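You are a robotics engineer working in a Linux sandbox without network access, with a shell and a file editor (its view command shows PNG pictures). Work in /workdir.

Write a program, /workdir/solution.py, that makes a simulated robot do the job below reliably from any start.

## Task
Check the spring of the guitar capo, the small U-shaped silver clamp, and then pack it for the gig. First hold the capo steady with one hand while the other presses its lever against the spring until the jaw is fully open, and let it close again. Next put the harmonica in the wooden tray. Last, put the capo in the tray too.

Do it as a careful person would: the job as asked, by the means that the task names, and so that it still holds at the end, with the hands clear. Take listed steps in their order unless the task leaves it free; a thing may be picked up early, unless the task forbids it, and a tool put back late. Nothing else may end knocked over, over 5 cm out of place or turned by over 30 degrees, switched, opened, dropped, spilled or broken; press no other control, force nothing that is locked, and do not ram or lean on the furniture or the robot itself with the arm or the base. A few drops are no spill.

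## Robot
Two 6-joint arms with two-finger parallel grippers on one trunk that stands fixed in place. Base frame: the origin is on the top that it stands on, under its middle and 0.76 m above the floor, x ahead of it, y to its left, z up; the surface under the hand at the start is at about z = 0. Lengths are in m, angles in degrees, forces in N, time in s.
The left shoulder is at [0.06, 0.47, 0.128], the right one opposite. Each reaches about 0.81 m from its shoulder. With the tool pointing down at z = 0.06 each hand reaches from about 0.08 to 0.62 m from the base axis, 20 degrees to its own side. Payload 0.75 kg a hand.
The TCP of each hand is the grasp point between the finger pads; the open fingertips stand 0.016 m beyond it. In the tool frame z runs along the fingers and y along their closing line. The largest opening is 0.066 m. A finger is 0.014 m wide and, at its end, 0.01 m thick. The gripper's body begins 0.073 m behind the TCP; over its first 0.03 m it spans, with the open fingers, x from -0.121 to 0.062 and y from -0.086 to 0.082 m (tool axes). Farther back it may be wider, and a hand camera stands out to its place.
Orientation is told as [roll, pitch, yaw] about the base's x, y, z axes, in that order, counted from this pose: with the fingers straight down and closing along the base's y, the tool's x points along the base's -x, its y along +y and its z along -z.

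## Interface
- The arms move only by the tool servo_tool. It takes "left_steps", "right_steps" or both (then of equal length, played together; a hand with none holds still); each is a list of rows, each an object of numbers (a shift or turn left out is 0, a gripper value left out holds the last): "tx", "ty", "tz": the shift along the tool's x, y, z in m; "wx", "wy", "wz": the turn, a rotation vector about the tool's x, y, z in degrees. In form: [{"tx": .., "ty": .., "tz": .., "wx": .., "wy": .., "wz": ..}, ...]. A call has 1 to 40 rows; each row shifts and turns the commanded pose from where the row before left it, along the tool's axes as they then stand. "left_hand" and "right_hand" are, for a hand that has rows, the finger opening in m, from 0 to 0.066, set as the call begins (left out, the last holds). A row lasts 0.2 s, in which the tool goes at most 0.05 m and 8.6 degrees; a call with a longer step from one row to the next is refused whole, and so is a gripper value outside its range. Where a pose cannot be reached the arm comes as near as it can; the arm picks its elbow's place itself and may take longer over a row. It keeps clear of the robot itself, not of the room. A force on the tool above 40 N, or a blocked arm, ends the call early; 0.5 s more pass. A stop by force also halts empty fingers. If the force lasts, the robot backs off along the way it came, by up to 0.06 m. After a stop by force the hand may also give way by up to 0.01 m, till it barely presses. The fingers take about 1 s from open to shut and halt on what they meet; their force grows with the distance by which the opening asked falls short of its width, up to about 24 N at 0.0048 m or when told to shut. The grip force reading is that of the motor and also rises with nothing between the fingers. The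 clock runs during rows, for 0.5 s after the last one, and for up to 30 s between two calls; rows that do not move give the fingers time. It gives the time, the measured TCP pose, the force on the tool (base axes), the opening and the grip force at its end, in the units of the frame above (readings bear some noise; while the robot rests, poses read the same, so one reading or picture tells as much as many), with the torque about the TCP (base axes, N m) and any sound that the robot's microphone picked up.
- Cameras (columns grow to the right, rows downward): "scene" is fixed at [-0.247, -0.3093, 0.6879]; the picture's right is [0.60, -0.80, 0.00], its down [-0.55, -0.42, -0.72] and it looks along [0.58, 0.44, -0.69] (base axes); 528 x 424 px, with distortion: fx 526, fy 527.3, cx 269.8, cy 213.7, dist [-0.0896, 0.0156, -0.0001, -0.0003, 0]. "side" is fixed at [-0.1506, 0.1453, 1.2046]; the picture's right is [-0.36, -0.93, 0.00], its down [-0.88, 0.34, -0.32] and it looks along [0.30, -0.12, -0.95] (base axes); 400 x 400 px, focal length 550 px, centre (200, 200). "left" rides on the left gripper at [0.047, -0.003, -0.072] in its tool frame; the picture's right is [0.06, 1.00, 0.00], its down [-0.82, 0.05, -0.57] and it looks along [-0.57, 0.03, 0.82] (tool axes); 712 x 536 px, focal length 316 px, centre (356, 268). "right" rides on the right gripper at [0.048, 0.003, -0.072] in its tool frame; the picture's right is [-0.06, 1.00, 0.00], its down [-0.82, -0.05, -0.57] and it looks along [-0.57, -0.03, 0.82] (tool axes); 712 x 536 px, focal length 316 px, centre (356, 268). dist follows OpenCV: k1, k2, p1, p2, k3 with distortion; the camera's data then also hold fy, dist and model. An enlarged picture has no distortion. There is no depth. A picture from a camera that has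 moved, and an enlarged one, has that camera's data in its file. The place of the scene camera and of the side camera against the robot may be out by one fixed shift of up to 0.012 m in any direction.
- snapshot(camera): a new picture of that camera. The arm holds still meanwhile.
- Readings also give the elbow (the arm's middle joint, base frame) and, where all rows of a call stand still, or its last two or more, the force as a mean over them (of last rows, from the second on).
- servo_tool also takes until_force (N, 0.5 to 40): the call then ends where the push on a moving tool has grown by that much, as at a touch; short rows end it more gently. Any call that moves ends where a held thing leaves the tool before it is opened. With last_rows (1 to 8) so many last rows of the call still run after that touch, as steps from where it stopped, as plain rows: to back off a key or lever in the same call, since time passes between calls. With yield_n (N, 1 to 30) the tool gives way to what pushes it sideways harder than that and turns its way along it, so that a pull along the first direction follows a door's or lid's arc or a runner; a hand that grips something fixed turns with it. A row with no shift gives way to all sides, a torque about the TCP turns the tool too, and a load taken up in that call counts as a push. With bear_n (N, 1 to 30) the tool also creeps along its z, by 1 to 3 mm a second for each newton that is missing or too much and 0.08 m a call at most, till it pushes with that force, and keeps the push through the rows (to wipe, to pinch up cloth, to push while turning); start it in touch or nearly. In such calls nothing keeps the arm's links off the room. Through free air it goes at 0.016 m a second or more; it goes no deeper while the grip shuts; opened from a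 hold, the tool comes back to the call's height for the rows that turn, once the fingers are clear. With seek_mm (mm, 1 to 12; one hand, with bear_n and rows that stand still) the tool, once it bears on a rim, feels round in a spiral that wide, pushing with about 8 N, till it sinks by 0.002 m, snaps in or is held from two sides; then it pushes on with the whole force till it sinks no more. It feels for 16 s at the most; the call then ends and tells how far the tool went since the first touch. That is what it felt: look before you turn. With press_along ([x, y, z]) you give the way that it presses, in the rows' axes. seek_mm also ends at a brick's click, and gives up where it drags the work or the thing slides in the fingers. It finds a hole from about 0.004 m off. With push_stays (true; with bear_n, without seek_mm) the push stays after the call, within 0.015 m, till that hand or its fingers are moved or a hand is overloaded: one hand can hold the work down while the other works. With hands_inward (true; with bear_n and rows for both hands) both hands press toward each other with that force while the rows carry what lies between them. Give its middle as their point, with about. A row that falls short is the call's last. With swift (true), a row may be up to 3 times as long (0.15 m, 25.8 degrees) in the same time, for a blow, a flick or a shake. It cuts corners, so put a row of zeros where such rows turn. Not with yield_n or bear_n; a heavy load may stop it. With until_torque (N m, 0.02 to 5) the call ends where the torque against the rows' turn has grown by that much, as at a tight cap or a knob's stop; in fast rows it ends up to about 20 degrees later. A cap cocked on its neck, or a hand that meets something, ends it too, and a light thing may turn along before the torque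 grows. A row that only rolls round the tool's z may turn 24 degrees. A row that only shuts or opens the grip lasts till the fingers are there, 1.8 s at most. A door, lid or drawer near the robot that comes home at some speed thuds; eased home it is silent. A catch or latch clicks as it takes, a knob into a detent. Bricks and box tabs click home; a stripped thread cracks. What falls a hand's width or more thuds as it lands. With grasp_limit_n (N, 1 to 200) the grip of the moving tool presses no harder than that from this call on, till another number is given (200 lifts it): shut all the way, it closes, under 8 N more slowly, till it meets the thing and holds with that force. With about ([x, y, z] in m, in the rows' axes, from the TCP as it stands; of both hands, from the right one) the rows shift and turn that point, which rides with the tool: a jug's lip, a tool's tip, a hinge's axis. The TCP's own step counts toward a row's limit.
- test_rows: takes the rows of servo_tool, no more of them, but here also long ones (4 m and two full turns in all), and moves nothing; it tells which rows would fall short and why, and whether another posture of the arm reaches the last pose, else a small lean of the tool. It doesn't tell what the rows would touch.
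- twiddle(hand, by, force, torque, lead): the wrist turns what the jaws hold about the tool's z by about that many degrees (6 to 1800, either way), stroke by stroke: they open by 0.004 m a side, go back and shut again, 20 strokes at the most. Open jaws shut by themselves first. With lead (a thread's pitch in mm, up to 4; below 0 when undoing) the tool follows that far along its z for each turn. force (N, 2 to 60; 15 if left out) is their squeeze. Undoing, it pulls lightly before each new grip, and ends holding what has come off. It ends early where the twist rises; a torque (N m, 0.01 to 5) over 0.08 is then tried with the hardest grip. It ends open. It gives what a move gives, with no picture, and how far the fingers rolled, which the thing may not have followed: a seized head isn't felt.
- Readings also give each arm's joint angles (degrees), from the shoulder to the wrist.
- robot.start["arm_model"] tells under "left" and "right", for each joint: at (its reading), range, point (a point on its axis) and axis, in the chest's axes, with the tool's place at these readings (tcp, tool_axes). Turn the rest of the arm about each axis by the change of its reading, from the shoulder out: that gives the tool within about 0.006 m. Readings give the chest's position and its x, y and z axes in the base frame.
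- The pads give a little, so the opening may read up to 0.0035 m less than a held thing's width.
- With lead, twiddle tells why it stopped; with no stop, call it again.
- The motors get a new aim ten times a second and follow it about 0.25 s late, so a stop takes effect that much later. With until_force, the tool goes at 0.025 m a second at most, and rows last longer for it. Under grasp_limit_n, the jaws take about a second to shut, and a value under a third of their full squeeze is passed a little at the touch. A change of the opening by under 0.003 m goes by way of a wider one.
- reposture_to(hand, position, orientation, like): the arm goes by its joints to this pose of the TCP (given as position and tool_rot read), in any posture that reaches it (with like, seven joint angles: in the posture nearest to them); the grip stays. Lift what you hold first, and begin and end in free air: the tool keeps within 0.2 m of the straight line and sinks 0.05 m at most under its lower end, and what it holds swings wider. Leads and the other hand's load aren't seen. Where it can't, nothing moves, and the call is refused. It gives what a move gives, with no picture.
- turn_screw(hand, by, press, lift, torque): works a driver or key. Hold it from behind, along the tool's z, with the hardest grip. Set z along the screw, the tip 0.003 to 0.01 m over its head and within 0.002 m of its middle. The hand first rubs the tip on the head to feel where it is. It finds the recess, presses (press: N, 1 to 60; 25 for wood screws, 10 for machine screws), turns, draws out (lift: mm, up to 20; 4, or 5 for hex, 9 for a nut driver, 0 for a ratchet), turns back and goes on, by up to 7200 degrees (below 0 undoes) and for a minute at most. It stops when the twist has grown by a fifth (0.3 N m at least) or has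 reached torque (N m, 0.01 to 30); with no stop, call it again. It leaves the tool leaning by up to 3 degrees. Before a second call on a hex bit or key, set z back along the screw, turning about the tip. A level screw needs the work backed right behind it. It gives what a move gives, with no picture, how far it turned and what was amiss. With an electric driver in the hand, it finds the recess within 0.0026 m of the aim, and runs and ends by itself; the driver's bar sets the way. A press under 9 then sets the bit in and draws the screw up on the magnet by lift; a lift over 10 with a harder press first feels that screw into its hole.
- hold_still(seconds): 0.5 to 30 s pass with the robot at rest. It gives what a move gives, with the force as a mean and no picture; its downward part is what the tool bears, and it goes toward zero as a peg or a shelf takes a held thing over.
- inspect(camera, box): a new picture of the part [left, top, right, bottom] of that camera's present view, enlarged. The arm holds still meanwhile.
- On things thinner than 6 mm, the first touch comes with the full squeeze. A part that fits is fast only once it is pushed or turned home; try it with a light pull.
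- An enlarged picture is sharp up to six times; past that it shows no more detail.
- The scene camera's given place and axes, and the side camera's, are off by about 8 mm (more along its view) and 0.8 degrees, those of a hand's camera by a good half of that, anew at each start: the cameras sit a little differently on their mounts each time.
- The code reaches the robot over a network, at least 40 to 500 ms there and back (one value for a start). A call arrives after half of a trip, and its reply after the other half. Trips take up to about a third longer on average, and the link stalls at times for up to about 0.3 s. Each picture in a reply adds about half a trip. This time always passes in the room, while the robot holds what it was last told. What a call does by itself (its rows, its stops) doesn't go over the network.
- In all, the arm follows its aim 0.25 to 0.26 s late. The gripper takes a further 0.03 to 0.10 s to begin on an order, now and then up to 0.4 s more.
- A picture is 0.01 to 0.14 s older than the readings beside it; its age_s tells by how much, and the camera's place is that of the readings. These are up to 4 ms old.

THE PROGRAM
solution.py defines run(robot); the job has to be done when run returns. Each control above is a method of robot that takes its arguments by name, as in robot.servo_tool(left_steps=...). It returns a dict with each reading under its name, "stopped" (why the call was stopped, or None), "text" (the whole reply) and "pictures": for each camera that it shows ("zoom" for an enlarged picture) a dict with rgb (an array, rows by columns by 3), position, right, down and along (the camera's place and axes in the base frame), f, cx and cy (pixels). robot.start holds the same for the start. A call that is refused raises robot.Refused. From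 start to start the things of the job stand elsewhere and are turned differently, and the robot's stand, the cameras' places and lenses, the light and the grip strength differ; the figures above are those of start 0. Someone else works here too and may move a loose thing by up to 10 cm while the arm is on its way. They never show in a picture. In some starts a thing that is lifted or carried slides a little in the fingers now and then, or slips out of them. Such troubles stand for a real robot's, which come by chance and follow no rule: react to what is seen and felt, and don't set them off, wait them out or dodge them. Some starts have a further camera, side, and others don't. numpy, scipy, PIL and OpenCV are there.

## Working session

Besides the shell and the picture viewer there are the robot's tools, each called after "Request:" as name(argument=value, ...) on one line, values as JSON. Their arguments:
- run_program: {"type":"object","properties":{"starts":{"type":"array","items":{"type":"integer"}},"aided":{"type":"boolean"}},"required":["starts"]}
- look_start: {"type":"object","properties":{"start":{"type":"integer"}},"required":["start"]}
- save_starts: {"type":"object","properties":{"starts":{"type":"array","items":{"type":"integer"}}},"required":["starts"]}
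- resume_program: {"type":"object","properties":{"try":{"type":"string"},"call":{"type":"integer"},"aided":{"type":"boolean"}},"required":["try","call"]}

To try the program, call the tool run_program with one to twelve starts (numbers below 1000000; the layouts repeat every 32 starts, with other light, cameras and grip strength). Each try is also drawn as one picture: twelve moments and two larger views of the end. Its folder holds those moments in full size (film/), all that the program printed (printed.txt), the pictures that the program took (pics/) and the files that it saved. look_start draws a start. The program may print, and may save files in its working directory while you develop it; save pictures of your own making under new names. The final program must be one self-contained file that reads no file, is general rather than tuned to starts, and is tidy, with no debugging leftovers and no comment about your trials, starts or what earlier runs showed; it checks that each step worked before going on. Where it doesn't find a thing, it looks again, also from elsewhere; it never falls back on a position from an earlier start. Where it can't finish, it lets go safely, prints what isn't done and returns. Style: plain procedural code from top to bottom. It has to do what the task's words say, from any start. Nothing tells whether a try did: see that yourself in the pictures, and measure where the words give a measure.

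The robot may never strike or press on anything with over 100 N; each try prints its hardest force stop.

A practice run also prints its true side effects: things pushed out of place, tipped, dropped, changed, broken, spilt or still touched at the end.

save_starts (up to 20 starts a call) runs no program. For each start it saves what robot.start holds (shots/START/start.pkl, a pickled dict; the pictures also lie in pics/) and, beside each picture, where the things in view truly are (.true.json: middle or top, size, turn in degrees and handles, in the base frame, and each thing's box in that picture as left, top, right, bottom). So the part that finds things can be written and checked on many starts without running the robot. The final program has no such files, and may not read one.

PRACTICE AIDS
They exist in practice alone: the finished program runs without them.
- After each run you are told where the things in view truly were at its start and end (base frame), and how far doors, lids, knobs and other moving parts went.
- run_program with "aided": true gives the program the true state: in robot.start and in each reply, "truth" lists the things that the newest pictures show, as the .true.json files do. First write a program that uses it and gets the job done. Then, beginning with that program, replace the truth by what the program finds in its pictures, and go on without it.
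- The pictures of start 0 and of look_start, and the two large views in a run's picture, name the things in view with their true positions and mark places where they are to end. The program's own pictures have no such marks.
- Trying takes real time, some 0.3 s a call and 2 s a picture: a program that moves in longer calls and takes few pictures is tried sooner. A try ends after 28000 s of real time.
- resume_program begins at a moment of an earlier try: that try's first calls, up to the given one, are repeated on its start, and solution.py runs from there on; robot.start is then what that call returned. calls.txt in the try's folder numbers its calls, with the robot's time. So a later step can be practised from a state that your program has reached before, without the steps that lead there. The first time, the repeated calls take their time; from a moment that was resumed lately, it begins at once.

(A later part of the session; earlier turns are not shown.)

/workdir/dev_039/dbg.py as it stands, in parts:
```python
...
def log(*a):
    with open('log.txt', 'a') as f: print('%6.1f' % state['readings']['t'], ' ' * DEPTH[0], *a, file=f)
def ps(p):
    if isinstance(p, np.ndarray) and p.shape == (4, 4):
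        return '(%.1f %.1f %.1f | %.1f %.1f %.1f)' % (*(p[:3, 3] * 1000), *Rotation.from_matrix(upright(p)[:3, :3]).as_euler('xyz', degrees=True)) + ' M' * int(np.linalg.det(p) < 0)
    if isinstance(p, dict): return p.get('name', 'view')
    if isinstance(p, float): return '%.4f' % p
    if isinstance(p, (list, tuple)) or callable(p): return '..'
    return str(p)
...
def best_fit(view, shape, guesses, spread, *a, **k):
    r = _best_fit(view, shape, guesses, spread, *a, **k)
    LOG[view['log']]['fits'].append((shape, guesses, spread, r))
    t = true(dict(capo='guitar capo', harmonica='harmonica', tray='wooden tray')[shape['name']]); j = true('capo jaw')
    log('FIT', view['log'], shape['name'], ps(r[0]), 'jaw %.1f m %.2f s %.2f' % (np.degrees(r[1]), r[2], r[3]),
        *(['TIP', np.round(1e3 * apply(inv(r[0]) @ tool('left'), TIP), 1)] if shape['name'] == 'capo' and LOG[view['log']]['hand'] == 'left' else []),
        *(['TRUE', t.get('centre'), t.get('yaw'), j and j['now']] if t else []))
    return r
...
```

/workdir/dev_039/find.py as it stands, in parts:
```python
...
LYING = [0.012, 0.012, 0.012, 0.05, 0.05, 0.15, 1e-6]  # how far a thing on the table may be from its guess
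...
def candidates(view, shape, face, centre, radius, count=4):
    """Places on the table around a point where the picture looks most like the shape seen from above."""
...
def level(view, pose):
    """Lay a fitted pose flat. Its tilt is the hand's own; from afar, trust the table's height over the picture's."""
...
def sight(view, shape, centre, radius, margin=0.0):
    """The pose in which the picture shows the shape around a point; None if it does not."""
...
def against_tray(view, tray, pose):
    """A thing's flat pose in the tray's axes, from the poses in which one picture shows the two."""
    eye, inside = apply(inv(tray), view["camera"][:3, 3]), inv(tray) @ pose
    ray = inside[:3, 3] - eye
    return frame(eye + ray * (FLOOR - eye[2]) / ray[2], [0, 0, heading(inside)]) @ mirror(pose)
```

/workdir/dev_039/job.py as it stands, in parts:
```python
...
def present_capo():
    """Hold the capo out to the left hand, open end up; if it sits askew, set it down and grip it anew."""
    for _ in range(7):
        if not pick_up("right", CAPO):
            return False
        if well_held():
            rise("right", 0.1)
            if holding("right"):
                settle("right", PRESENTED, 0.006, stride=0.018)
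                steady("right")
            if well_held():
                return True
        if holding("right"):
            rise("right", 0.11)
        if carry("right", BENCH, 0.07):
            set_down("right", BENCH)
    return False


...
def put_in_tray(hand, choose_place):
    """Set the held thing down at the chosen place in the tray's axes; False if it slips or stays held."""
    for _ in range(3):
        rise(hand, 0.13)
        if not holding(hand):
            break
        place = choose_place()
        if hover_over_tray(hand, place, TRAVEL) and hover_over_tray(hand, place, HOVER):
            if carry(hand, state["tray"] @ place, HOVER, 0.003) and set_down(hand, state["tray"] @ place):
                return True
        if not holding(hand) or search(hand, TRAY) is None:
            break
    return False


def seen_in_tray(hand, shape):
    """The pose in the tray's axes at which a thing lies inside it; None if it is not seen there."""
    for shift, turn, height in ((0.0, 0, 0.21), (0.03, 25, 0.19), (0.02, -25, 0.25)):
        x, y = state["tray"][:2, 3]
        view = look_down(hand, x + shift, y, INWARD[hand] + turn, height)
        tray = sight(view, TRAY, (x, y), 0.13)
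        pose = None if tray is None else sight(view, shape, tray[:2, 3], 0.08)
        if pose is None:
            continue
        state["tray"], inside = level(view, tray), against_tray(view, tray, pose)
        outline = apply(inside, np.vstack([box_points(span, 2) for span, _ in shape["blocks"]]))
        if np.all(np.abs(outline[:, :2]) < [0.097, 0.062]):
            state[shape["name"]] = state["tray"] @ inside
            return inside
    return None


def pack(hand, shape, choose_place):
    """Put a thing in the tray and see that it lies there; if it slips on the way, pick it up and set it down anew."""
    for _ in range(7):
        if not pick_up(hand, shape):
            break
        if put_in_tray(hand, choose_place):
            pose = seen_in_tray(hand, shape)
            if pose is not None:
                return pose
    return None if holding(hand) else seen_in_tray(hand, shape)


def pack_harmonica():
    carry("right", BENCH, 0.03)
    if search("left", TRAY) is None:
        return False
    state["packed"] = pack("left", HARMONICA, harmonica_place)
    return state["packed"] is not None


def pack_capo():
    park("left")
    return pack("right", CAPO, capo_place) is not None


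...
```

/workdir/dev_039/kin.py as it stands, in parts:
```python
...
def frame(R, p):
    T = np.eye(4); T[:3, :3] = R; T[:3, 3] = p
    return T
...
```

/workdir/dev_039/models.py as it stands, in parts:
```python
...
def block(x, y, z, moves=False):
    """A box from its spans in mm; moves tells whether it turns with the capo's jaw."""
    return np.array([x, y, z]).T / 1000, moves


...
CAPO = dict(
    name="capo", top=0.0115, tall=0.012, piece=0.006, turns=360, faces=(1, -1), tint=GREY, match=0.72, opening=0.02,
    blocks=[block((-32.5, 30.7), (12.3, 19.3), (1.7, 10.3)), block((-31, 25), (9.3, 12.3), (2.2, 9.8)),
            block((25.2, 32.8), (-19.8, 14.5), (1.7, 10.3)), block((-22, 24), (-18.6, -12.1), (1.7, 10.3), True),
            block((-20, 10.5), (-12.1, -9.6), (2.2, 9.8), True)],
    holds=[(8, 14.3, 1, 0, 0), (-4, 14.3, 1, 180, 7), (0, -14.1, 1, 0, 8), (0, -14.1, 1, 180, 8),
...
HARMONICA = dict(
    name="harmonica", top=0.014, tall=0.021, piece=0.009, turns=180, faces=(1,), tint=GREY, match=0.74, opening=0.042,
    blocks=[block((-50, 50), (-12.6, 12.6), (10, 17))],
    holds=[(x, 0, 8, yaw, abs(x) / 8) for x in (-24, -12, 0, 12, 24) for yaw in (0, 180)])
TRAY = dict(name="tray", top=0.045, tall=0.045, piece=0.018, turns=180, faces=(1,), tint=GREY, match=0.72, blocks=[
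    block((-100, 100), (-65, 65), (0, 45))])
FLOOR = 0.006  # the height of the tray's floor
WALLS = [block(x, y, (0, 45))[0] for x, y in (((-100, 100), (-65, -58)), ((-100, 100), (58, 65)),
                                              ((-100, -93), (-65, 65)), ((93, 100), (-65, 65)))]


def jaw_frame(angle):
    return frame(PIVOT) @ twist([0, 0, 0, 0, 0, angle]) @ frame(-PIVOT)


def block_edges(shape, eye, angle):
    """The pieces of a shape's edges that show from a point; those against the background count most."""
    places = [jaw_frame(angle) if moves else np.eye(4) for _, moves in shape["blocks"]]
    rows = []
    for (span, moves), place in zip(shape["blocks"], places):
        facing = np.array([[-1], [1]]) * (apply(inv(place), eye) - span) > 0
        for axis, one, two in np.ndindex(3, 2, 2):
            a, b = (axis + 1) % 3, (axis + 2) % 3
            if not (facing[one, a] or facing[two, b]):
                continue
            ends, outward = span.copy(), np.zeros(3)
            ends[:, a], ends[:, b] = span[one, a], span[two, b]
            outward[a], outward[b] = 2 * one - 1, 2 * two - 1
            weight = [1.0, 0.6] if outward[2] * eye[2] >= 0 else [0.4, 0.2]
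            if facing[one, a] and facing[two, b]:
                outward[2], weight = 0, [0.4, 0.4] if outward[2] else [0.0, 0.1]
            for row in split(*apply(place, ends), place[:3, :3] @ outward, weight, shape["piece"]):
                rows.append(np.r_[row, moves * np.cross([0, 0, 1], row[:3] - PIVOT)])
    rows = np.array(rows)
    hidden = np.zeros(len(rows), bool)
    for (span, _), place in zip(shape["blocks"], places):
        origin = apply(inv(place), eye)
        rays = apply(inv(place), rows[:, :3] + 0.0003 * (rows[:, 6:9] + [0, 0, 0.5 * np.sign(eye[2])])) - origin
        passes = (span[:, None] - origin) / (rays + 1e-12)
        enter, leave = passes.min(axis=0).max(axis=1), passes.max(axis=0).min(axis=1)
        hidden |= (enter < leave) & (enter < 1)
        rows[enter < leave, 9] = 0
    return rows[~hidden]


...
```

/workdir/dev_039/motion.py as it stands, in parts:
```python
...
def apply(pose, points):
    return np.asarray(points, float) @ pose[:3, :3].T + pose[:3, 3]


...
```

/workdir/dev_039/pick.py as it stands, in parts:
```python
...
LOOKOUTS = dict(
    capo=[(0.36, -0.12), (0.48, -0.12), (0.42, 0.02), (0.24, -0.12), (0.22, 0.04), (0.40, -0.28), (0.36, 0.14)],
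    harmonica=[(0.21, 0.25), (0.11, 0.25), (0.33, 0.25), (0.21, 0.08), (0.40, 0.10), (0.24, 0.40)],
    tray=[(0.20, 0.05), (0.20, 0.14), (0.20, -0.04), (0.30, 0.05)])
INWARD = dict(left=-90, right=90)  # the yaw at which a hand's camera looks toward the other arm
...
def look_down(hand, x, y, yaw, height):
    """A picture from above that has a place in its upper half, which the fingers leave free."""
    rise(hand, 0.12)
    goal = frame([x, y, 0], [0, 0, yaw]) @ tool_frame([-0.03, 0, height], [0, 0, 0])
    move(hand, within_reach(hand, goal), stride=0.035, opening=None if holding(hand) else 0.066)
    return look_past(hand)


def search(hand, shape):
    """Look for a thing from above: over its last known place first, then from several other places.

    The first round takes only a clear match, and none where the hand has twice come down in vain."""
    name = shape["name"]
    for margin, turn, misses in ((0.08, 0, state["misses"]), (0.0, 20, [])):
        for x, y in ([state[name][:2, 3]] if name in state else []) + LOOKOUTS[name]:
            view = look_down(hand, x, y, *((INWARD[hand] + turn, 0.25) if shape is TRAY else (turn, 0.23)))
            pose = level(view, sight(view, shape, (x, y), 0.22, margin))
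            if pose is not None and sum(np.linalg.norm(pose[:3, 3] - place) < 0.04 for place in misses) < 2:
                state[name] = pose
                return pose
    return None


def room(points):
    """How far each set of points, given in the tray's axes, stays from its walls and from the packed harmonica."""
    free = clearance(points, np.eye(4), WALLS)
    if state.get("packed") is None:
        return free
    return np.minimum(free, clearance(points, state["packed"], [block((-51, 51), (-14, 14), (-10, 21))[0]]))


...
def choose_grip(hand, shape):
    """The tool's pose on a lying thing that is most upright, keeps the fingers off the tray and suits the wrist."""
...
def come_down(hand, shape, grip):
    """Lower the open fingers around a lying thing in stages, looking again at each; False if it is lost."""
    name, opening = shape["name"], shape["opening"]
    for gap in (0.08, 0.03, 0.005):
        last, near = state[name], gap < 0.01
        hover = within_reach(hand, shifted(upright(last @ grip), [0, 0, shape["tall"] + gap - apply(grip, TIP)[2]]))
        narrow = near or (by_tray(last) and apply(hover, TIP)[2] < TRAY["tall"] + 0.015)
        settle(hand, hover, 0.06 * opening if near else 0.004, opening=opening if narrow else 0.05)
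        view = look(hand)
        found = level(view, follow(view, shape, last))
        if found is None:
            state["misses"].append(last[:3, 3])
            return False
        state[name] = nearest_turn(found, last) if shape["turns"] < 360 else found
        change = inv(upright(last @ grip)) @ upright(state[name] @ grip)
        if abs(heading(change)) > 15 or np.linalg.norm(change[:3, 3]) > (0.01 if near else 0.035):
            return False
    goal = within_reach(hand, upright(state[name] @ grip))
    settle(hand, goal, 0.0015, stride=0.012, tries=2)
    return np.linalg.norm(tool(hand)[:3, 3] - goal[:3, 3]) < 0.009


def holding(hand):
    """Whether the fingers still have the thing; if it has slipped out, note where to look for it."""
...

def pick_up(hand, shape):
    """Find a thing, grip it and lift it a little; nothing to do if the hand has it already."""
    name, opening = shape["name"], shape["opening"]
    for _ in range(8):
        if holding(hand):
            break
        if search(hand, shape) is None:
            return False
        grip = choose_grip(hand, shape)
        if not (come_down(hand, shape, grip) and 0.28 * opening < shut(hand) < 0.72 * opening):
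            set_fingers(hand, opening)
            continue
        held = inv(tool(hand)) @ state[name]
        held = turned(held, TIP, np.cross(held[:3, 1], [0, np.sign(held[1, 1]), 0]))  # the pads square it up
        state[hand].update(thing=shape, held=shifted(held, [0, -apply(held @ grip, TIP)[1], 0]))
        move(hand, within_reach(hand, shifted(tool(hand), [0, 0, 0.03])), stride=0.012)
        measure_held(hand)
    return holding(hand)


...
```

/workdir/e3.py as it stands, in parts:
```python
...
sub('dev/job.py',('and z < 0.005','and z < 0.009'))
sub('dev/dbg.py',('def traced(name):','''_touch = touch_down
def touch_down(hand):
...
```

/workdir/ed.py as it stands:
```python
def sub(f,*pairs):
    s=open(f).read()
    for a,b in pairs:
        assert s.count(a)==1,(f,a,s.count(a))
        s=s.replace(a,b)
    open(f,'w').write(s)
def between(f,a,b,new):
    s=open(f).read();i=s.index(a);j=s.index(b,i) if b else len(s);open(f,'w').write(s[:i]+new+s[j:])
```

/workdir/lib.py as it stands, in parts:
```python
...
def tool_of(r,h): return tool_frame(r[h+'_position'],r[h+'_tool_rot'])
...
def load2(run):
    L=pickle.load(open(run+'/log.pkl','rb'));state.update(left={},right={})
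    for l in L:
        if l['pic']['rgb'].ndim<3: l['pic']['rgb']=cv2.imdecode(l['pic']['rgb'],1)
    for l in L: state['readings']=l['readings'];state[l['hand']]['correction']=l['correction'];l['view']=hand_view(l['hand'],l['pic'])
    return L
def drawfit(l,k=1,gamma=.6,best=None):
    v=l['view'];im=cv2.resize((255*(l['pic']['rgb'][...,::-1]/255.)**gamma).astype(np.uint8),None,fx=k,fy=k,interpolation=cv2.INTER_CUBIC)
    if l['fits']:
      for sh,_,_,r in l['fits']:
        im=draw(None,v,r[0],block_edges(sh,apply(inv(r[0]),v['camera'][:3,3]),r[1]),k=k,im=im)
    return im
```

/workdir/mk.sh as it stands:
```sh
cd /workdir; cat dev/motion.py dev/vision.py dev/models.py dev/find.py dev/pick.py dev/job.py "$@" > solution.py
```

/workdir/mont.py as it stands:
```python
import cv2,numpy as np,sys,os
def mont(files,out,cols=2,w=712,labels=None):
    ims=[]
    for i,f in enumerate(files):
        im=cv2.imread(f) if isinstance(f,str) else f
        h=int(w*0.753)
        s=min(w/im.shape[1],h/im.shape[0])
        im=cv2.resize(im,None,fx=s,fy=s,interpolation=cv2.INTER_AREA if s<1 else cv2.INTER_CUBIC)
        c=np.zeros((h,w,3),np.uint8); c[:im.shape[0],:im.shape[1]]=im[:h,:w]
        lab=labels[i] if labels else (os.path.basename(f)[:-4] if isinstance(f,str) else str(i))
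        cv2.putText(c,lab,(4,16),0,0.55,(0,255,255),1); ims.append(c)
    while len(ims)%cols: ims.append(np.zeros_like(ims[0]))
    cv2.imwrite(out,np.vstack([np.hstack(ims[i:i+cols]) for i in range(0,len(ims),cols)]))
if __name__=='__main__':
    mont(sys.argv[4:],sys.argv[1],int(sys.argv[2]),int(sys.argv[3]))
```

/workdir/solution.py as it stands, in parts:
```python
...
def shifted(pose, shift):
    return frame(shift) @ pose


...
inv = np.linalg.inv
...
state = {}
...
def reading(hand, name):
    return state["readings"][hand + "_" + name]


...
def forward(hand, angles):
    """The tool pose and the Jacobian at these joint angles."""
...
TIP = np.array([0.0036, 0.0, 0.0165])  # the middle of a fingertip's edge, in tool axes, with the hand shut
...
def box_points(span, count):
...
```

View /workdir/pics/m.png

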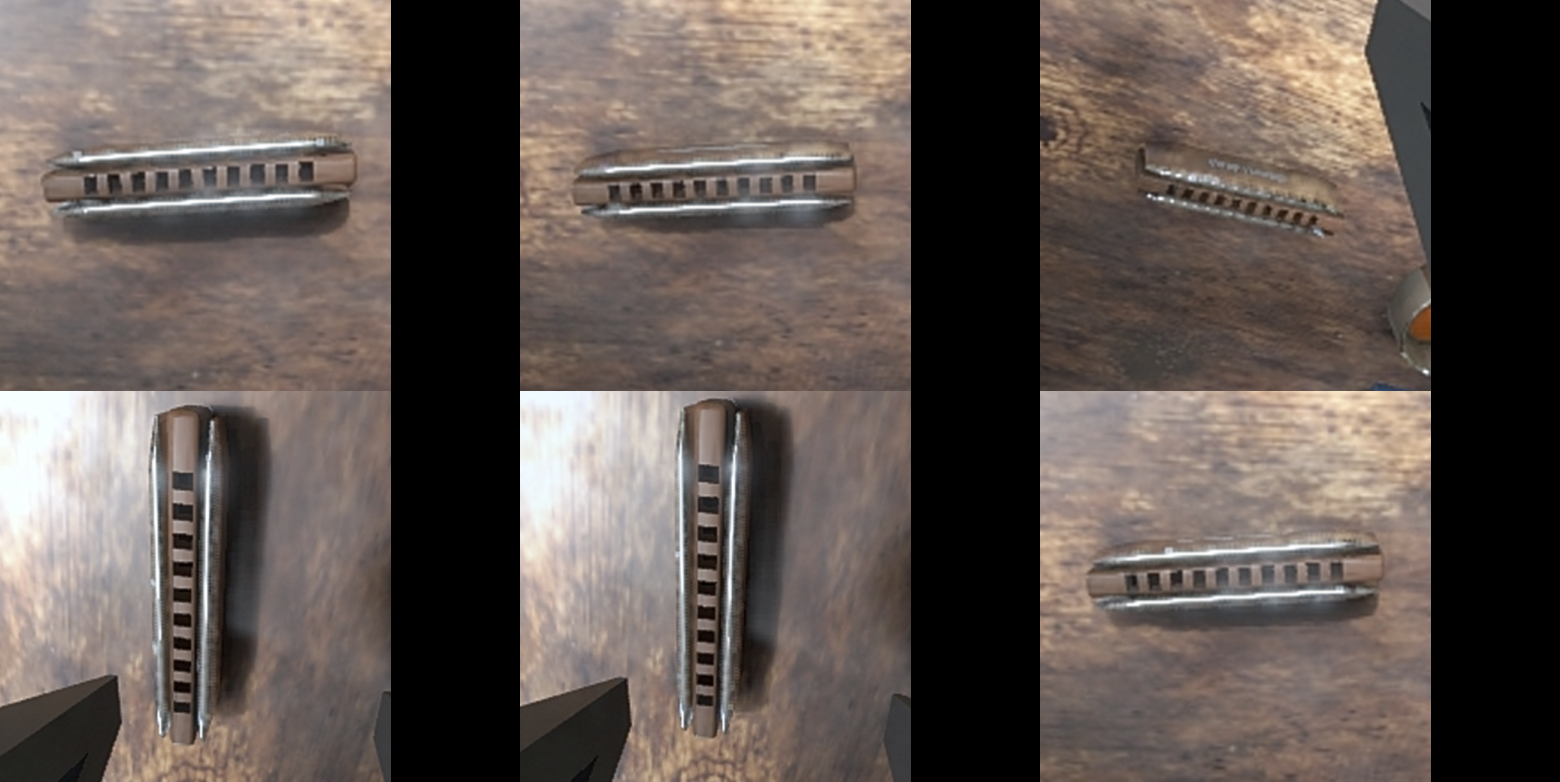

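```bash
cd /workdir && cat > t62.py <<'E'
exec(open('lib.py').read())
import sys
L=load2('runs/040_start43')
edge=[24,25,30,31,33,38,39,47,58,59,65,67,87]
flat=[16,17,19,20,21,22]
neg=[26,27,28,29,32,34,35,36]
def S(form,l,c,r):
    v=l['view']
    g=candidates(v,form,1,c,r)
    return best_fit(v,form,g,LYING)
def centre(l): 
    t=tool_of(l['readings'],'left'); return apply(t,[-0.03,0,0])[:2] if t[2,3]>0.2 else t[:2,3]
for nm,y0,y1,z0,z1,piece in [('a',5.5,9.5,22,27,.009),('b',5,9,24,27,.006),('c',4.5,8.5,25,26,.009),('d',5,10,25,26,.006)]:
    F=dict(HARMONICA,top=(z0+z1)/2000,piece=piece,blocks=[block((-47,47),(y0,y1),(z0,z1)),block((-47,47),(-y1,-y0),(z0,z1))])
    t0=time.time()
    for tag,idx in (('edge',edge),('flat',flat),('neg',neg)):
        out=[]
        for i in idx:
            l=L[i];hi=tool_of(l['readings'],'left')[2,3]>0.2
            p,_,m,s=S(F,l,centre(l),0.22 if hi else 0.04)
            out.append('%.2f(%d,%d,%d)'%(m,*(p[:3,3]*1e3)) if tag=='edge' else '%.2f'%m)
        print(nm,tag,*out)
    print(time.time()-t0)
E
python t62.py
```

```text
a edge 0.85(250,374,-13) 0.95(253,370,-8) 0.94(251,384,-6) 0.95(249,379,-19) 1.00(258,367,-13) 0.82(239,375,-3) 0.92(251,379,-9) 0.83(239,374,-3) 0.96(254,371,-10) 0.39(152,450,1) 0.82(239,373,-6) 0.97(251,370,-8) 0.97(246,377,-13)
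a flat 0.63 0.53 0.53 0.50 0.53 0.66
a neg 0.42 0.97 0.49 0.78 0.51 0.95 0.68 0.45
9.339970588684082
b edge 0.96(248,381,-8) 0.97(248,364,2) 0.94(246,385,6) 0.95(247,381,-2) 1.00(256,364,-8) 0.86(238,378,-1) 0.93(246,381,2) 0.86(239,377,-1) 0.97(251,368,-3) 1.00(244,362,5) 0.86(239,377,0) 0.98(249,364,2) 0.97(247,365,6)
b flat 0.57 0.54 0.43 0.49 0.44 0.47
b neg 0.42 0.98 0.36 0.87 0.56 0.95 0.73 0.62
16.686535835266113
c edge 0.68(264,377,-25) 0.96(245,361,9) 0.90(242,388,13) 0.88(244,381,7) 0.92(256,366,-10) 0.79(242,369,8) 0.86(243,384,17) 0.83(242,369,6) 0.89(242,355,18) 0.80(239,363,-6) 0.80(240,384,12) 0.92(241,356,15) 0.97(246,366,6)
c flat 0.56 0.54 0.49 0.45 0.49 0.49
c neg 0.40 1.00 0.43 0.89 0.50 0.96 0.72 0.71
9.49082064628601
d edge 0.95(251,378,-27) 0.97(251,370,-7) 0.92(246,384,0) 0.96(249,379,-24) 0.98(255,365,-10) 0.73(240,380,7) 0.93(249,379,-9) 0.73(240,378,7) 0.97(253,372,-11) 0.99(243,363,5) 0.72(247,368,-16) 0.98(251,370,-8) 0.81(246,362,11)
d flat 0.60 0.54 0.67 0.52 0.58 0.53
d neg 0.99 0.97 0.51 0.79 0.55 0.99 0.70 0.65
16.79542875289917
```

```bash
cd /workdir && cat > t63.py <<'E'
exec(open('lib.py').read())
F=dict(HARMONICA,top=0.0255,piece=0.006,blocks=[block((-47,47),(5,9),(24,27)),block((-47,47),(-9,-5),(24,27))])
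def S(form,l,c,r):
    v=l['view']
    g=candidates(v,form,1,c,r)
    return best_fit(v,form,g,LYING)
ims=[];lab=[]
for run,idx in (('040_start43',range(24,45)),('038_start14',range(19,29)),('038_start2',[0,15,16,26,30])):
    L=load2('runs/'+run)
    for i in idx:
        l=L[i];t=tool_of(l['readings'],l['hand']);hi=t[2,3]>0.2
        r=S(F,l,apply(t,[-0.03,0,0])[:2] if hi else t[:2,3],0.22 if hi else .04);p,_,m,s=r
        true=run=='040_start43' and np.linalg.norm(p[:2,3]-[.245,.375])<.025
        print(run,i,'%.2f %.2f'%(m,s),np.round(p[:3,3]*1e3),'TRUE' if true else '')
        if m>0.72 and not true:
            l['fits']=[(F,0,0,r)];ims.append(drawfit(l));lab.append(run+' %d %.2f'%(i,m))
mont(ims[:9],'pics/m.png',3,520,lab[:9])
E
python t63.py
```

```text
040_start43 24 0.96 1.00 [249. 381.  -8.] TRUE
040_start43 25 0.97 0.84 [249. 365.   3.] TRUE
040_start43 26 0.42 1.00 [152. 449.   3.] 
040_start43 27 0.98 1.00 [247. 368.   3.] TRUE
040_start43 28 0.36 0.98 [ 190. -178.    5.] 
040_start43 29 0.87 0.46 [294.  -3. -27.] 
040_start43 30 0.94 1.00 [246. 385.   6.] TRUE
040_start43 31 0.95 1.00 [248. 381.  -3.] TRUE
040_start43 32 0.56 1.00 [298.  40.  12.] 
040_start43 33 1.00 1.00 [256. 365.  -9.] TRUE
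040_start43 34 0.95 1.00 [247. 360.  14.] TRUE
040_start43 35 0.73 1.00 [245. -37.  -6.] 
040_start43 36 0.62 0.92 [243. 306. -15.] 
040_start43 37 0.96 1.00 [248. 382.   2.] TRUE
040_start43 38 0.86 1.00 [239. 378.  -1.] TRUE
040_start43 39 0.93 1.00 [247. 381.   3.] TRUE
040_start43 40 0.98 0.86 [249. 365.   3.] TRUE
040_start43 41 0.99 0.52 [244. 363.   5.] TRUE
040_start43 42 0.99 1.00 [247. 368.   4.] TRUE
040_start43 43 0.48 1.00 [295.  37.   1.] 
040_start43 44 0.86 0.46 [294.  -3. -26.] 
038_start14 19 0.52 1.00 [214.  74.   4.] 
038_start14 20 0.53 1.00 [115. 292.   4.] 
038_start14 21 0.52 0.85 [277.  80.  -1.] 
038_start14 22 0.68 0.85 [224. -96.  -0.] 
038_start14 23 0.55 0.96 [ 434. -159.    5.] 
038_start14 24 0.43 1.00 [252. 565.   1.] 
038_start14 25 0.67 0.76 [292. 125.   2.] 
038_start14 26 0.47 1.00 [106. 286.  39.] 
038_start14 27 0.63 0.69 [ 89. 301.  25.] 
038_start14 28 0.64 0.66 [ 88. 299.  17.] 
038_start2 0 0.74 1.00 [ 208. -238.    5.] 
038_start2 15 0.73 1.00 [ 273. -111.   -3.] 
038_start2 16 0.61 1.00 [166. 347.  53.] 
038_start2 26 0.87 1.00 [ 207. -210.   -7.] 
038_start2 30 0.62 1.00 [229. -79.  -3.] 
```

View /workdir/pics/m.png

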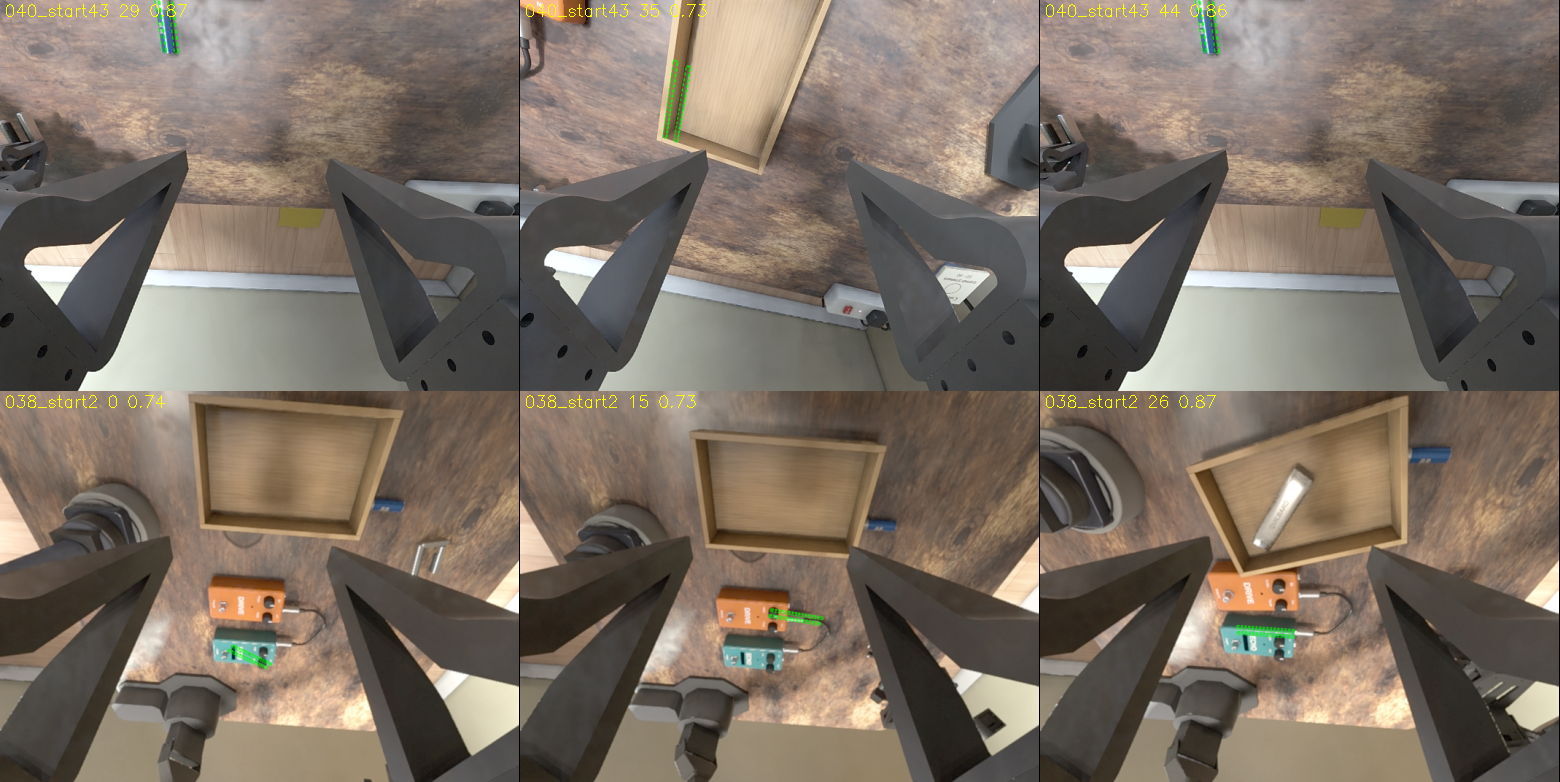

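```bash
cd /workdir && python - <<'E'
from ed import *
sub('dev/models.py', ('''    holds=[(x, 0, 8, yaw, abs(x) / 8) for x in (-24, -12, 0, 12, 24) for yaw in (0, 180)])
''', '''    holds=[(x, 0, 8, yaw, abs(x) / 8) for x in (-24, -12, 0, 12, 24) for yaw in (0, 180)])
# After a slip it may stand on its long edge, the rims of its covers up, or lean with one end on the tray's wall.
ON_EDGE = dict(HARMONICA, top=0.0255, tall=0.028, piece=0.006, match=0.79,
               blocks=[block((-47, 47), across, (24, 27)) for across in ((5, 9), (-9, -5))])
LEANING = dict(HARMONICA, top=0.038, tall=0.046, turns=360, match=0.79, tilted=frame([0, 0, 0.024], [0, 28, 0]),
               holds=[(0, 0, 28, yaw, 0) for yaw in (0, 180)])
'''),
('''FLOOR = 0.006  # the''', '''FORMS = dict(capo=[CAPO], harmonica=[HARMONICA, ON_EDGE, LEANING], tray=[TRAY])
FLOOR = 0.006  # the'''),
('''    places = [jaw_frame(angle) if moves else np.eye(4) for _, moves in shape["blocks"]]
''','''    places = [jaw_frame(angle) if moves else shape.get("tilted", np.eye(4)) for _, moves in shape["blocks"]]
'''))
E
grep -n "pieces\[:, 9\] > 0.5" dev/find.py
```

```text
38:    pieces = pieces[(pieces[:, 9] > 0.5) & (np.abs(pieces[:, 5]) < 1e-6)]
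```

```bash
cd /workdir && python - <<'E'
from ed import *
sub('dev/find.py', ('''    pieces = pieces[(pieces[:, 9] > 0.5) & (np.abs(pieces[:, 5]) < 1e-6)]
''','''    pieces = pieces[(pieces[:, 9] > 0.5) & (np.abs(pieces[:, 5]) < np.hypot(pieces[:, 3], pieces[:, 4]))]
'''))
between('dev/pick.py','def search(hand, shape):','def room(points):','''def search(hand, name):
    """Look for a thing from above, over its last known place first; gives the form in which it lies, or None.

    The first round takes only a clear match, and none where the hand has twice come down in vain."""
    for margin, turn, misses in ((0.08, 0, state["misses"]), (0.0, 20, [])):
        for x, y in ([state[name][:2, 3]] if name in state else []) + LOOKOUTS[name]:
            view = look_down(hand, x, y, *((INWARD[hand] + turn, 0.25) if name == "tray" else (turn, 0.23)))
            for shape in FORMS[name]:
                pose = level(view, sight(view, shape, (x, y), 0.22, margin))
                vain = [place for form, place in misses if form is shape]
                if pose is not None and sum(np.linalg.norm(pose[:3, 3] - place) < 0.04 for place in vain) < 2:
                    state[name] = pose
                    return shape
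    return None


''')
sub('dev/pick.py', ('''state["misses"].append(last[:3, 3])''','''state["misses"].append((shape, last[:3, 3]))'''),
('''def pick_up(hand, shape):
    """Find a thing, grip it and lift it a little; nothing to do if the hand has it already."""
    name, opening = shape["name"], shape["opening"]
    for _ in range(8):
        if holding(hand):
            break
        if search(hand, shape) is None:
            return False
        grip = choose_grip(hand, shape)
''','''def pick_up(hand, name):
    """Find a thing, grip it and lift it a little; nothing to do if the hand has it already."""
    for _ in range(10):
        if holding(hand):
            break
        shape = search(hand, name)
        if shape is None:
            return False
        grip, opening = choose_grip(hand, shape), shape["opening"]
'''),
('''        state[hand].update(thing=shape, held=shifted(held, [0, -apply(held @ grip, TIP)[1], 0]))
''','''        held = shifted(held, [0, -apply(held @ grip, TIP)[1], 0])
        state[hand].update(thing=HARMONICA if shape is LEANING else shape, held=held @ shape.get("tilted", np.eye(4)))
'''))
sub('dev/job.py', ('pick_up("right", CAPO)','pick_up("right", "capo")'),
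('search(hand, TRAY) is None','search(hand, "tray") is None'),
('''def seen_in_tray(hand, shape):''','''def seen_in_tray(hand, name):'''),
('''        pose = None if tray is None else sight(view, shape, tray[:2, 3], 0.08)
        if pose is None:
            continue
        state["tray"], inside = level(view, tray), against_tray(view, tray, pose)
        outline = apply(inside, np.vstack([box_points(span, 2) for span, _ in shape["blocks"]]))
        if np.all(np.abs(outline[:, :2]) < [0.097, 0.062]):
            state[shape["name"]] = state["tray"] @ inside
            return inside
''','''        for shape in FORMS[name][:2]:
            pose = None if tray is None else sight(view, shape, tray[:2, 3], 0.08)
            if pose is None:
                continue
            state["tray"], inside = level(view, tray), against_tray(view, tray, pose)
            outline = apply(inside, np.vstack([box_points(span, 2) for span, _ in shape["blocks"]]))
            if np.all(np.abs(outline[:, :2]) < [0.097, 0.062]):
                state[name] = state["tray"] @ inside
                return inside
'''),
('''def pack(hand, shape, choose_place):''','''def pack(hand, name, choose_place):'''),
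('''        if not pick_up(hand, shape):
            break''','''        if not pick_up(hand, name):
            break'''),
('''            pose = seen_in_tray(hand, shape)
''','''            pose = seen_in_tray(hand, name)
'''),
('''else seen_in_tray(hand, shape)
''','''else seen_in_tray(hand, name)
'''),
('''    if search("left", TRAY) is None:''','''    if search("left", "tray") is None:'''),
('pack("left", HARMONICA, harmonica_place)','pack("left", "harmonica", harmonica_place)'),
('pack("right", CAPO, capo_place)','pack("right", "capo", capo_place)'),
('''        search("left", TRAY)
''','''        search("left", "tray")
'''))
sub('dev/dbg.py', ('''    log('FIT', view['log'], shape['name'],''','''    log('FIT', view['log'], shape['name'] + {0.0255: '-edge', 0.038: '-lean'}.get(shape['top'], ''),'''),
('''    if isinstance(p, dict): return p.get('name', 'view')''','''    if isinstance(p, dict): return p.get('name', 'view') + {0.0255: '-edge', 0.038: '-lean'}.get(p.get('top'), '')'''))
E
cat mk.sh
cat > dev/drop.py <<'E'

# practice only: harmonica part alone, with drops of my own
DROPS = dict(left=3)
_send2 = send
def send(paths, opening=None):
    for h in paths:
        arm = state[h]
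        if DROPS.get(h, 0) > 0 and arm['thing'] and opening is None and len(paths) == 1 and reading(h, 'opening') > 0.004:
            if 'rnd' not in state: state['rnd'] = np.random.default_rng(int(abs(state['robot'].start['left_position'][0] * 1e4 + state['robot'].start['pictures']['left']['rgb'].sum())))
            rnd = state['rnd']
            if 'edge' not in state: state['edge'] = rnd.uniform(-0.035, 0.01)
            for k, q in enumerate(paths[h]):
                c = (inv(state['tray']) @ forward(h, q)[0] @ arm['held'])[:3, 3]
                d = max(abs(c[0]) - 0.1, abs(c[1]) - 0.065)
                if d < state['edge'] and c[2] > 0.06:
                    state.pop('edge'); DROPS[h] -= 1
                    _send2({h: paths[h][:k + 1] + [q] * 2})
                    log('MY DROP', h, np.round(c * 1e3))
                    _send2({h: [q] * 4}, reading(h, 'opening') + 0.01); _send2({h: [q] * 7}, 0)
                    return False
    return _send2(paths, opening)
def check_spring(): return True
def pack_capo(): return True
E
sh mk.sh dev/dbg.py dev/drop.py; tail -5 solution.py; python -c "import solution"
```

```text
cd /workdir; cat dev/motion.py dev/vision.py dev/models.py dev/find.py dev/pick.py dev/job.py "$@" > solution.py
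                    _send2({h: [q] * 4}, reading(h, 'opening') + 0.01); _send2({h: [q] * 7}, 0)
                    return False
    return _send2(paths, opening)
def check_spring(): return True
def pack_capo(): return True
```

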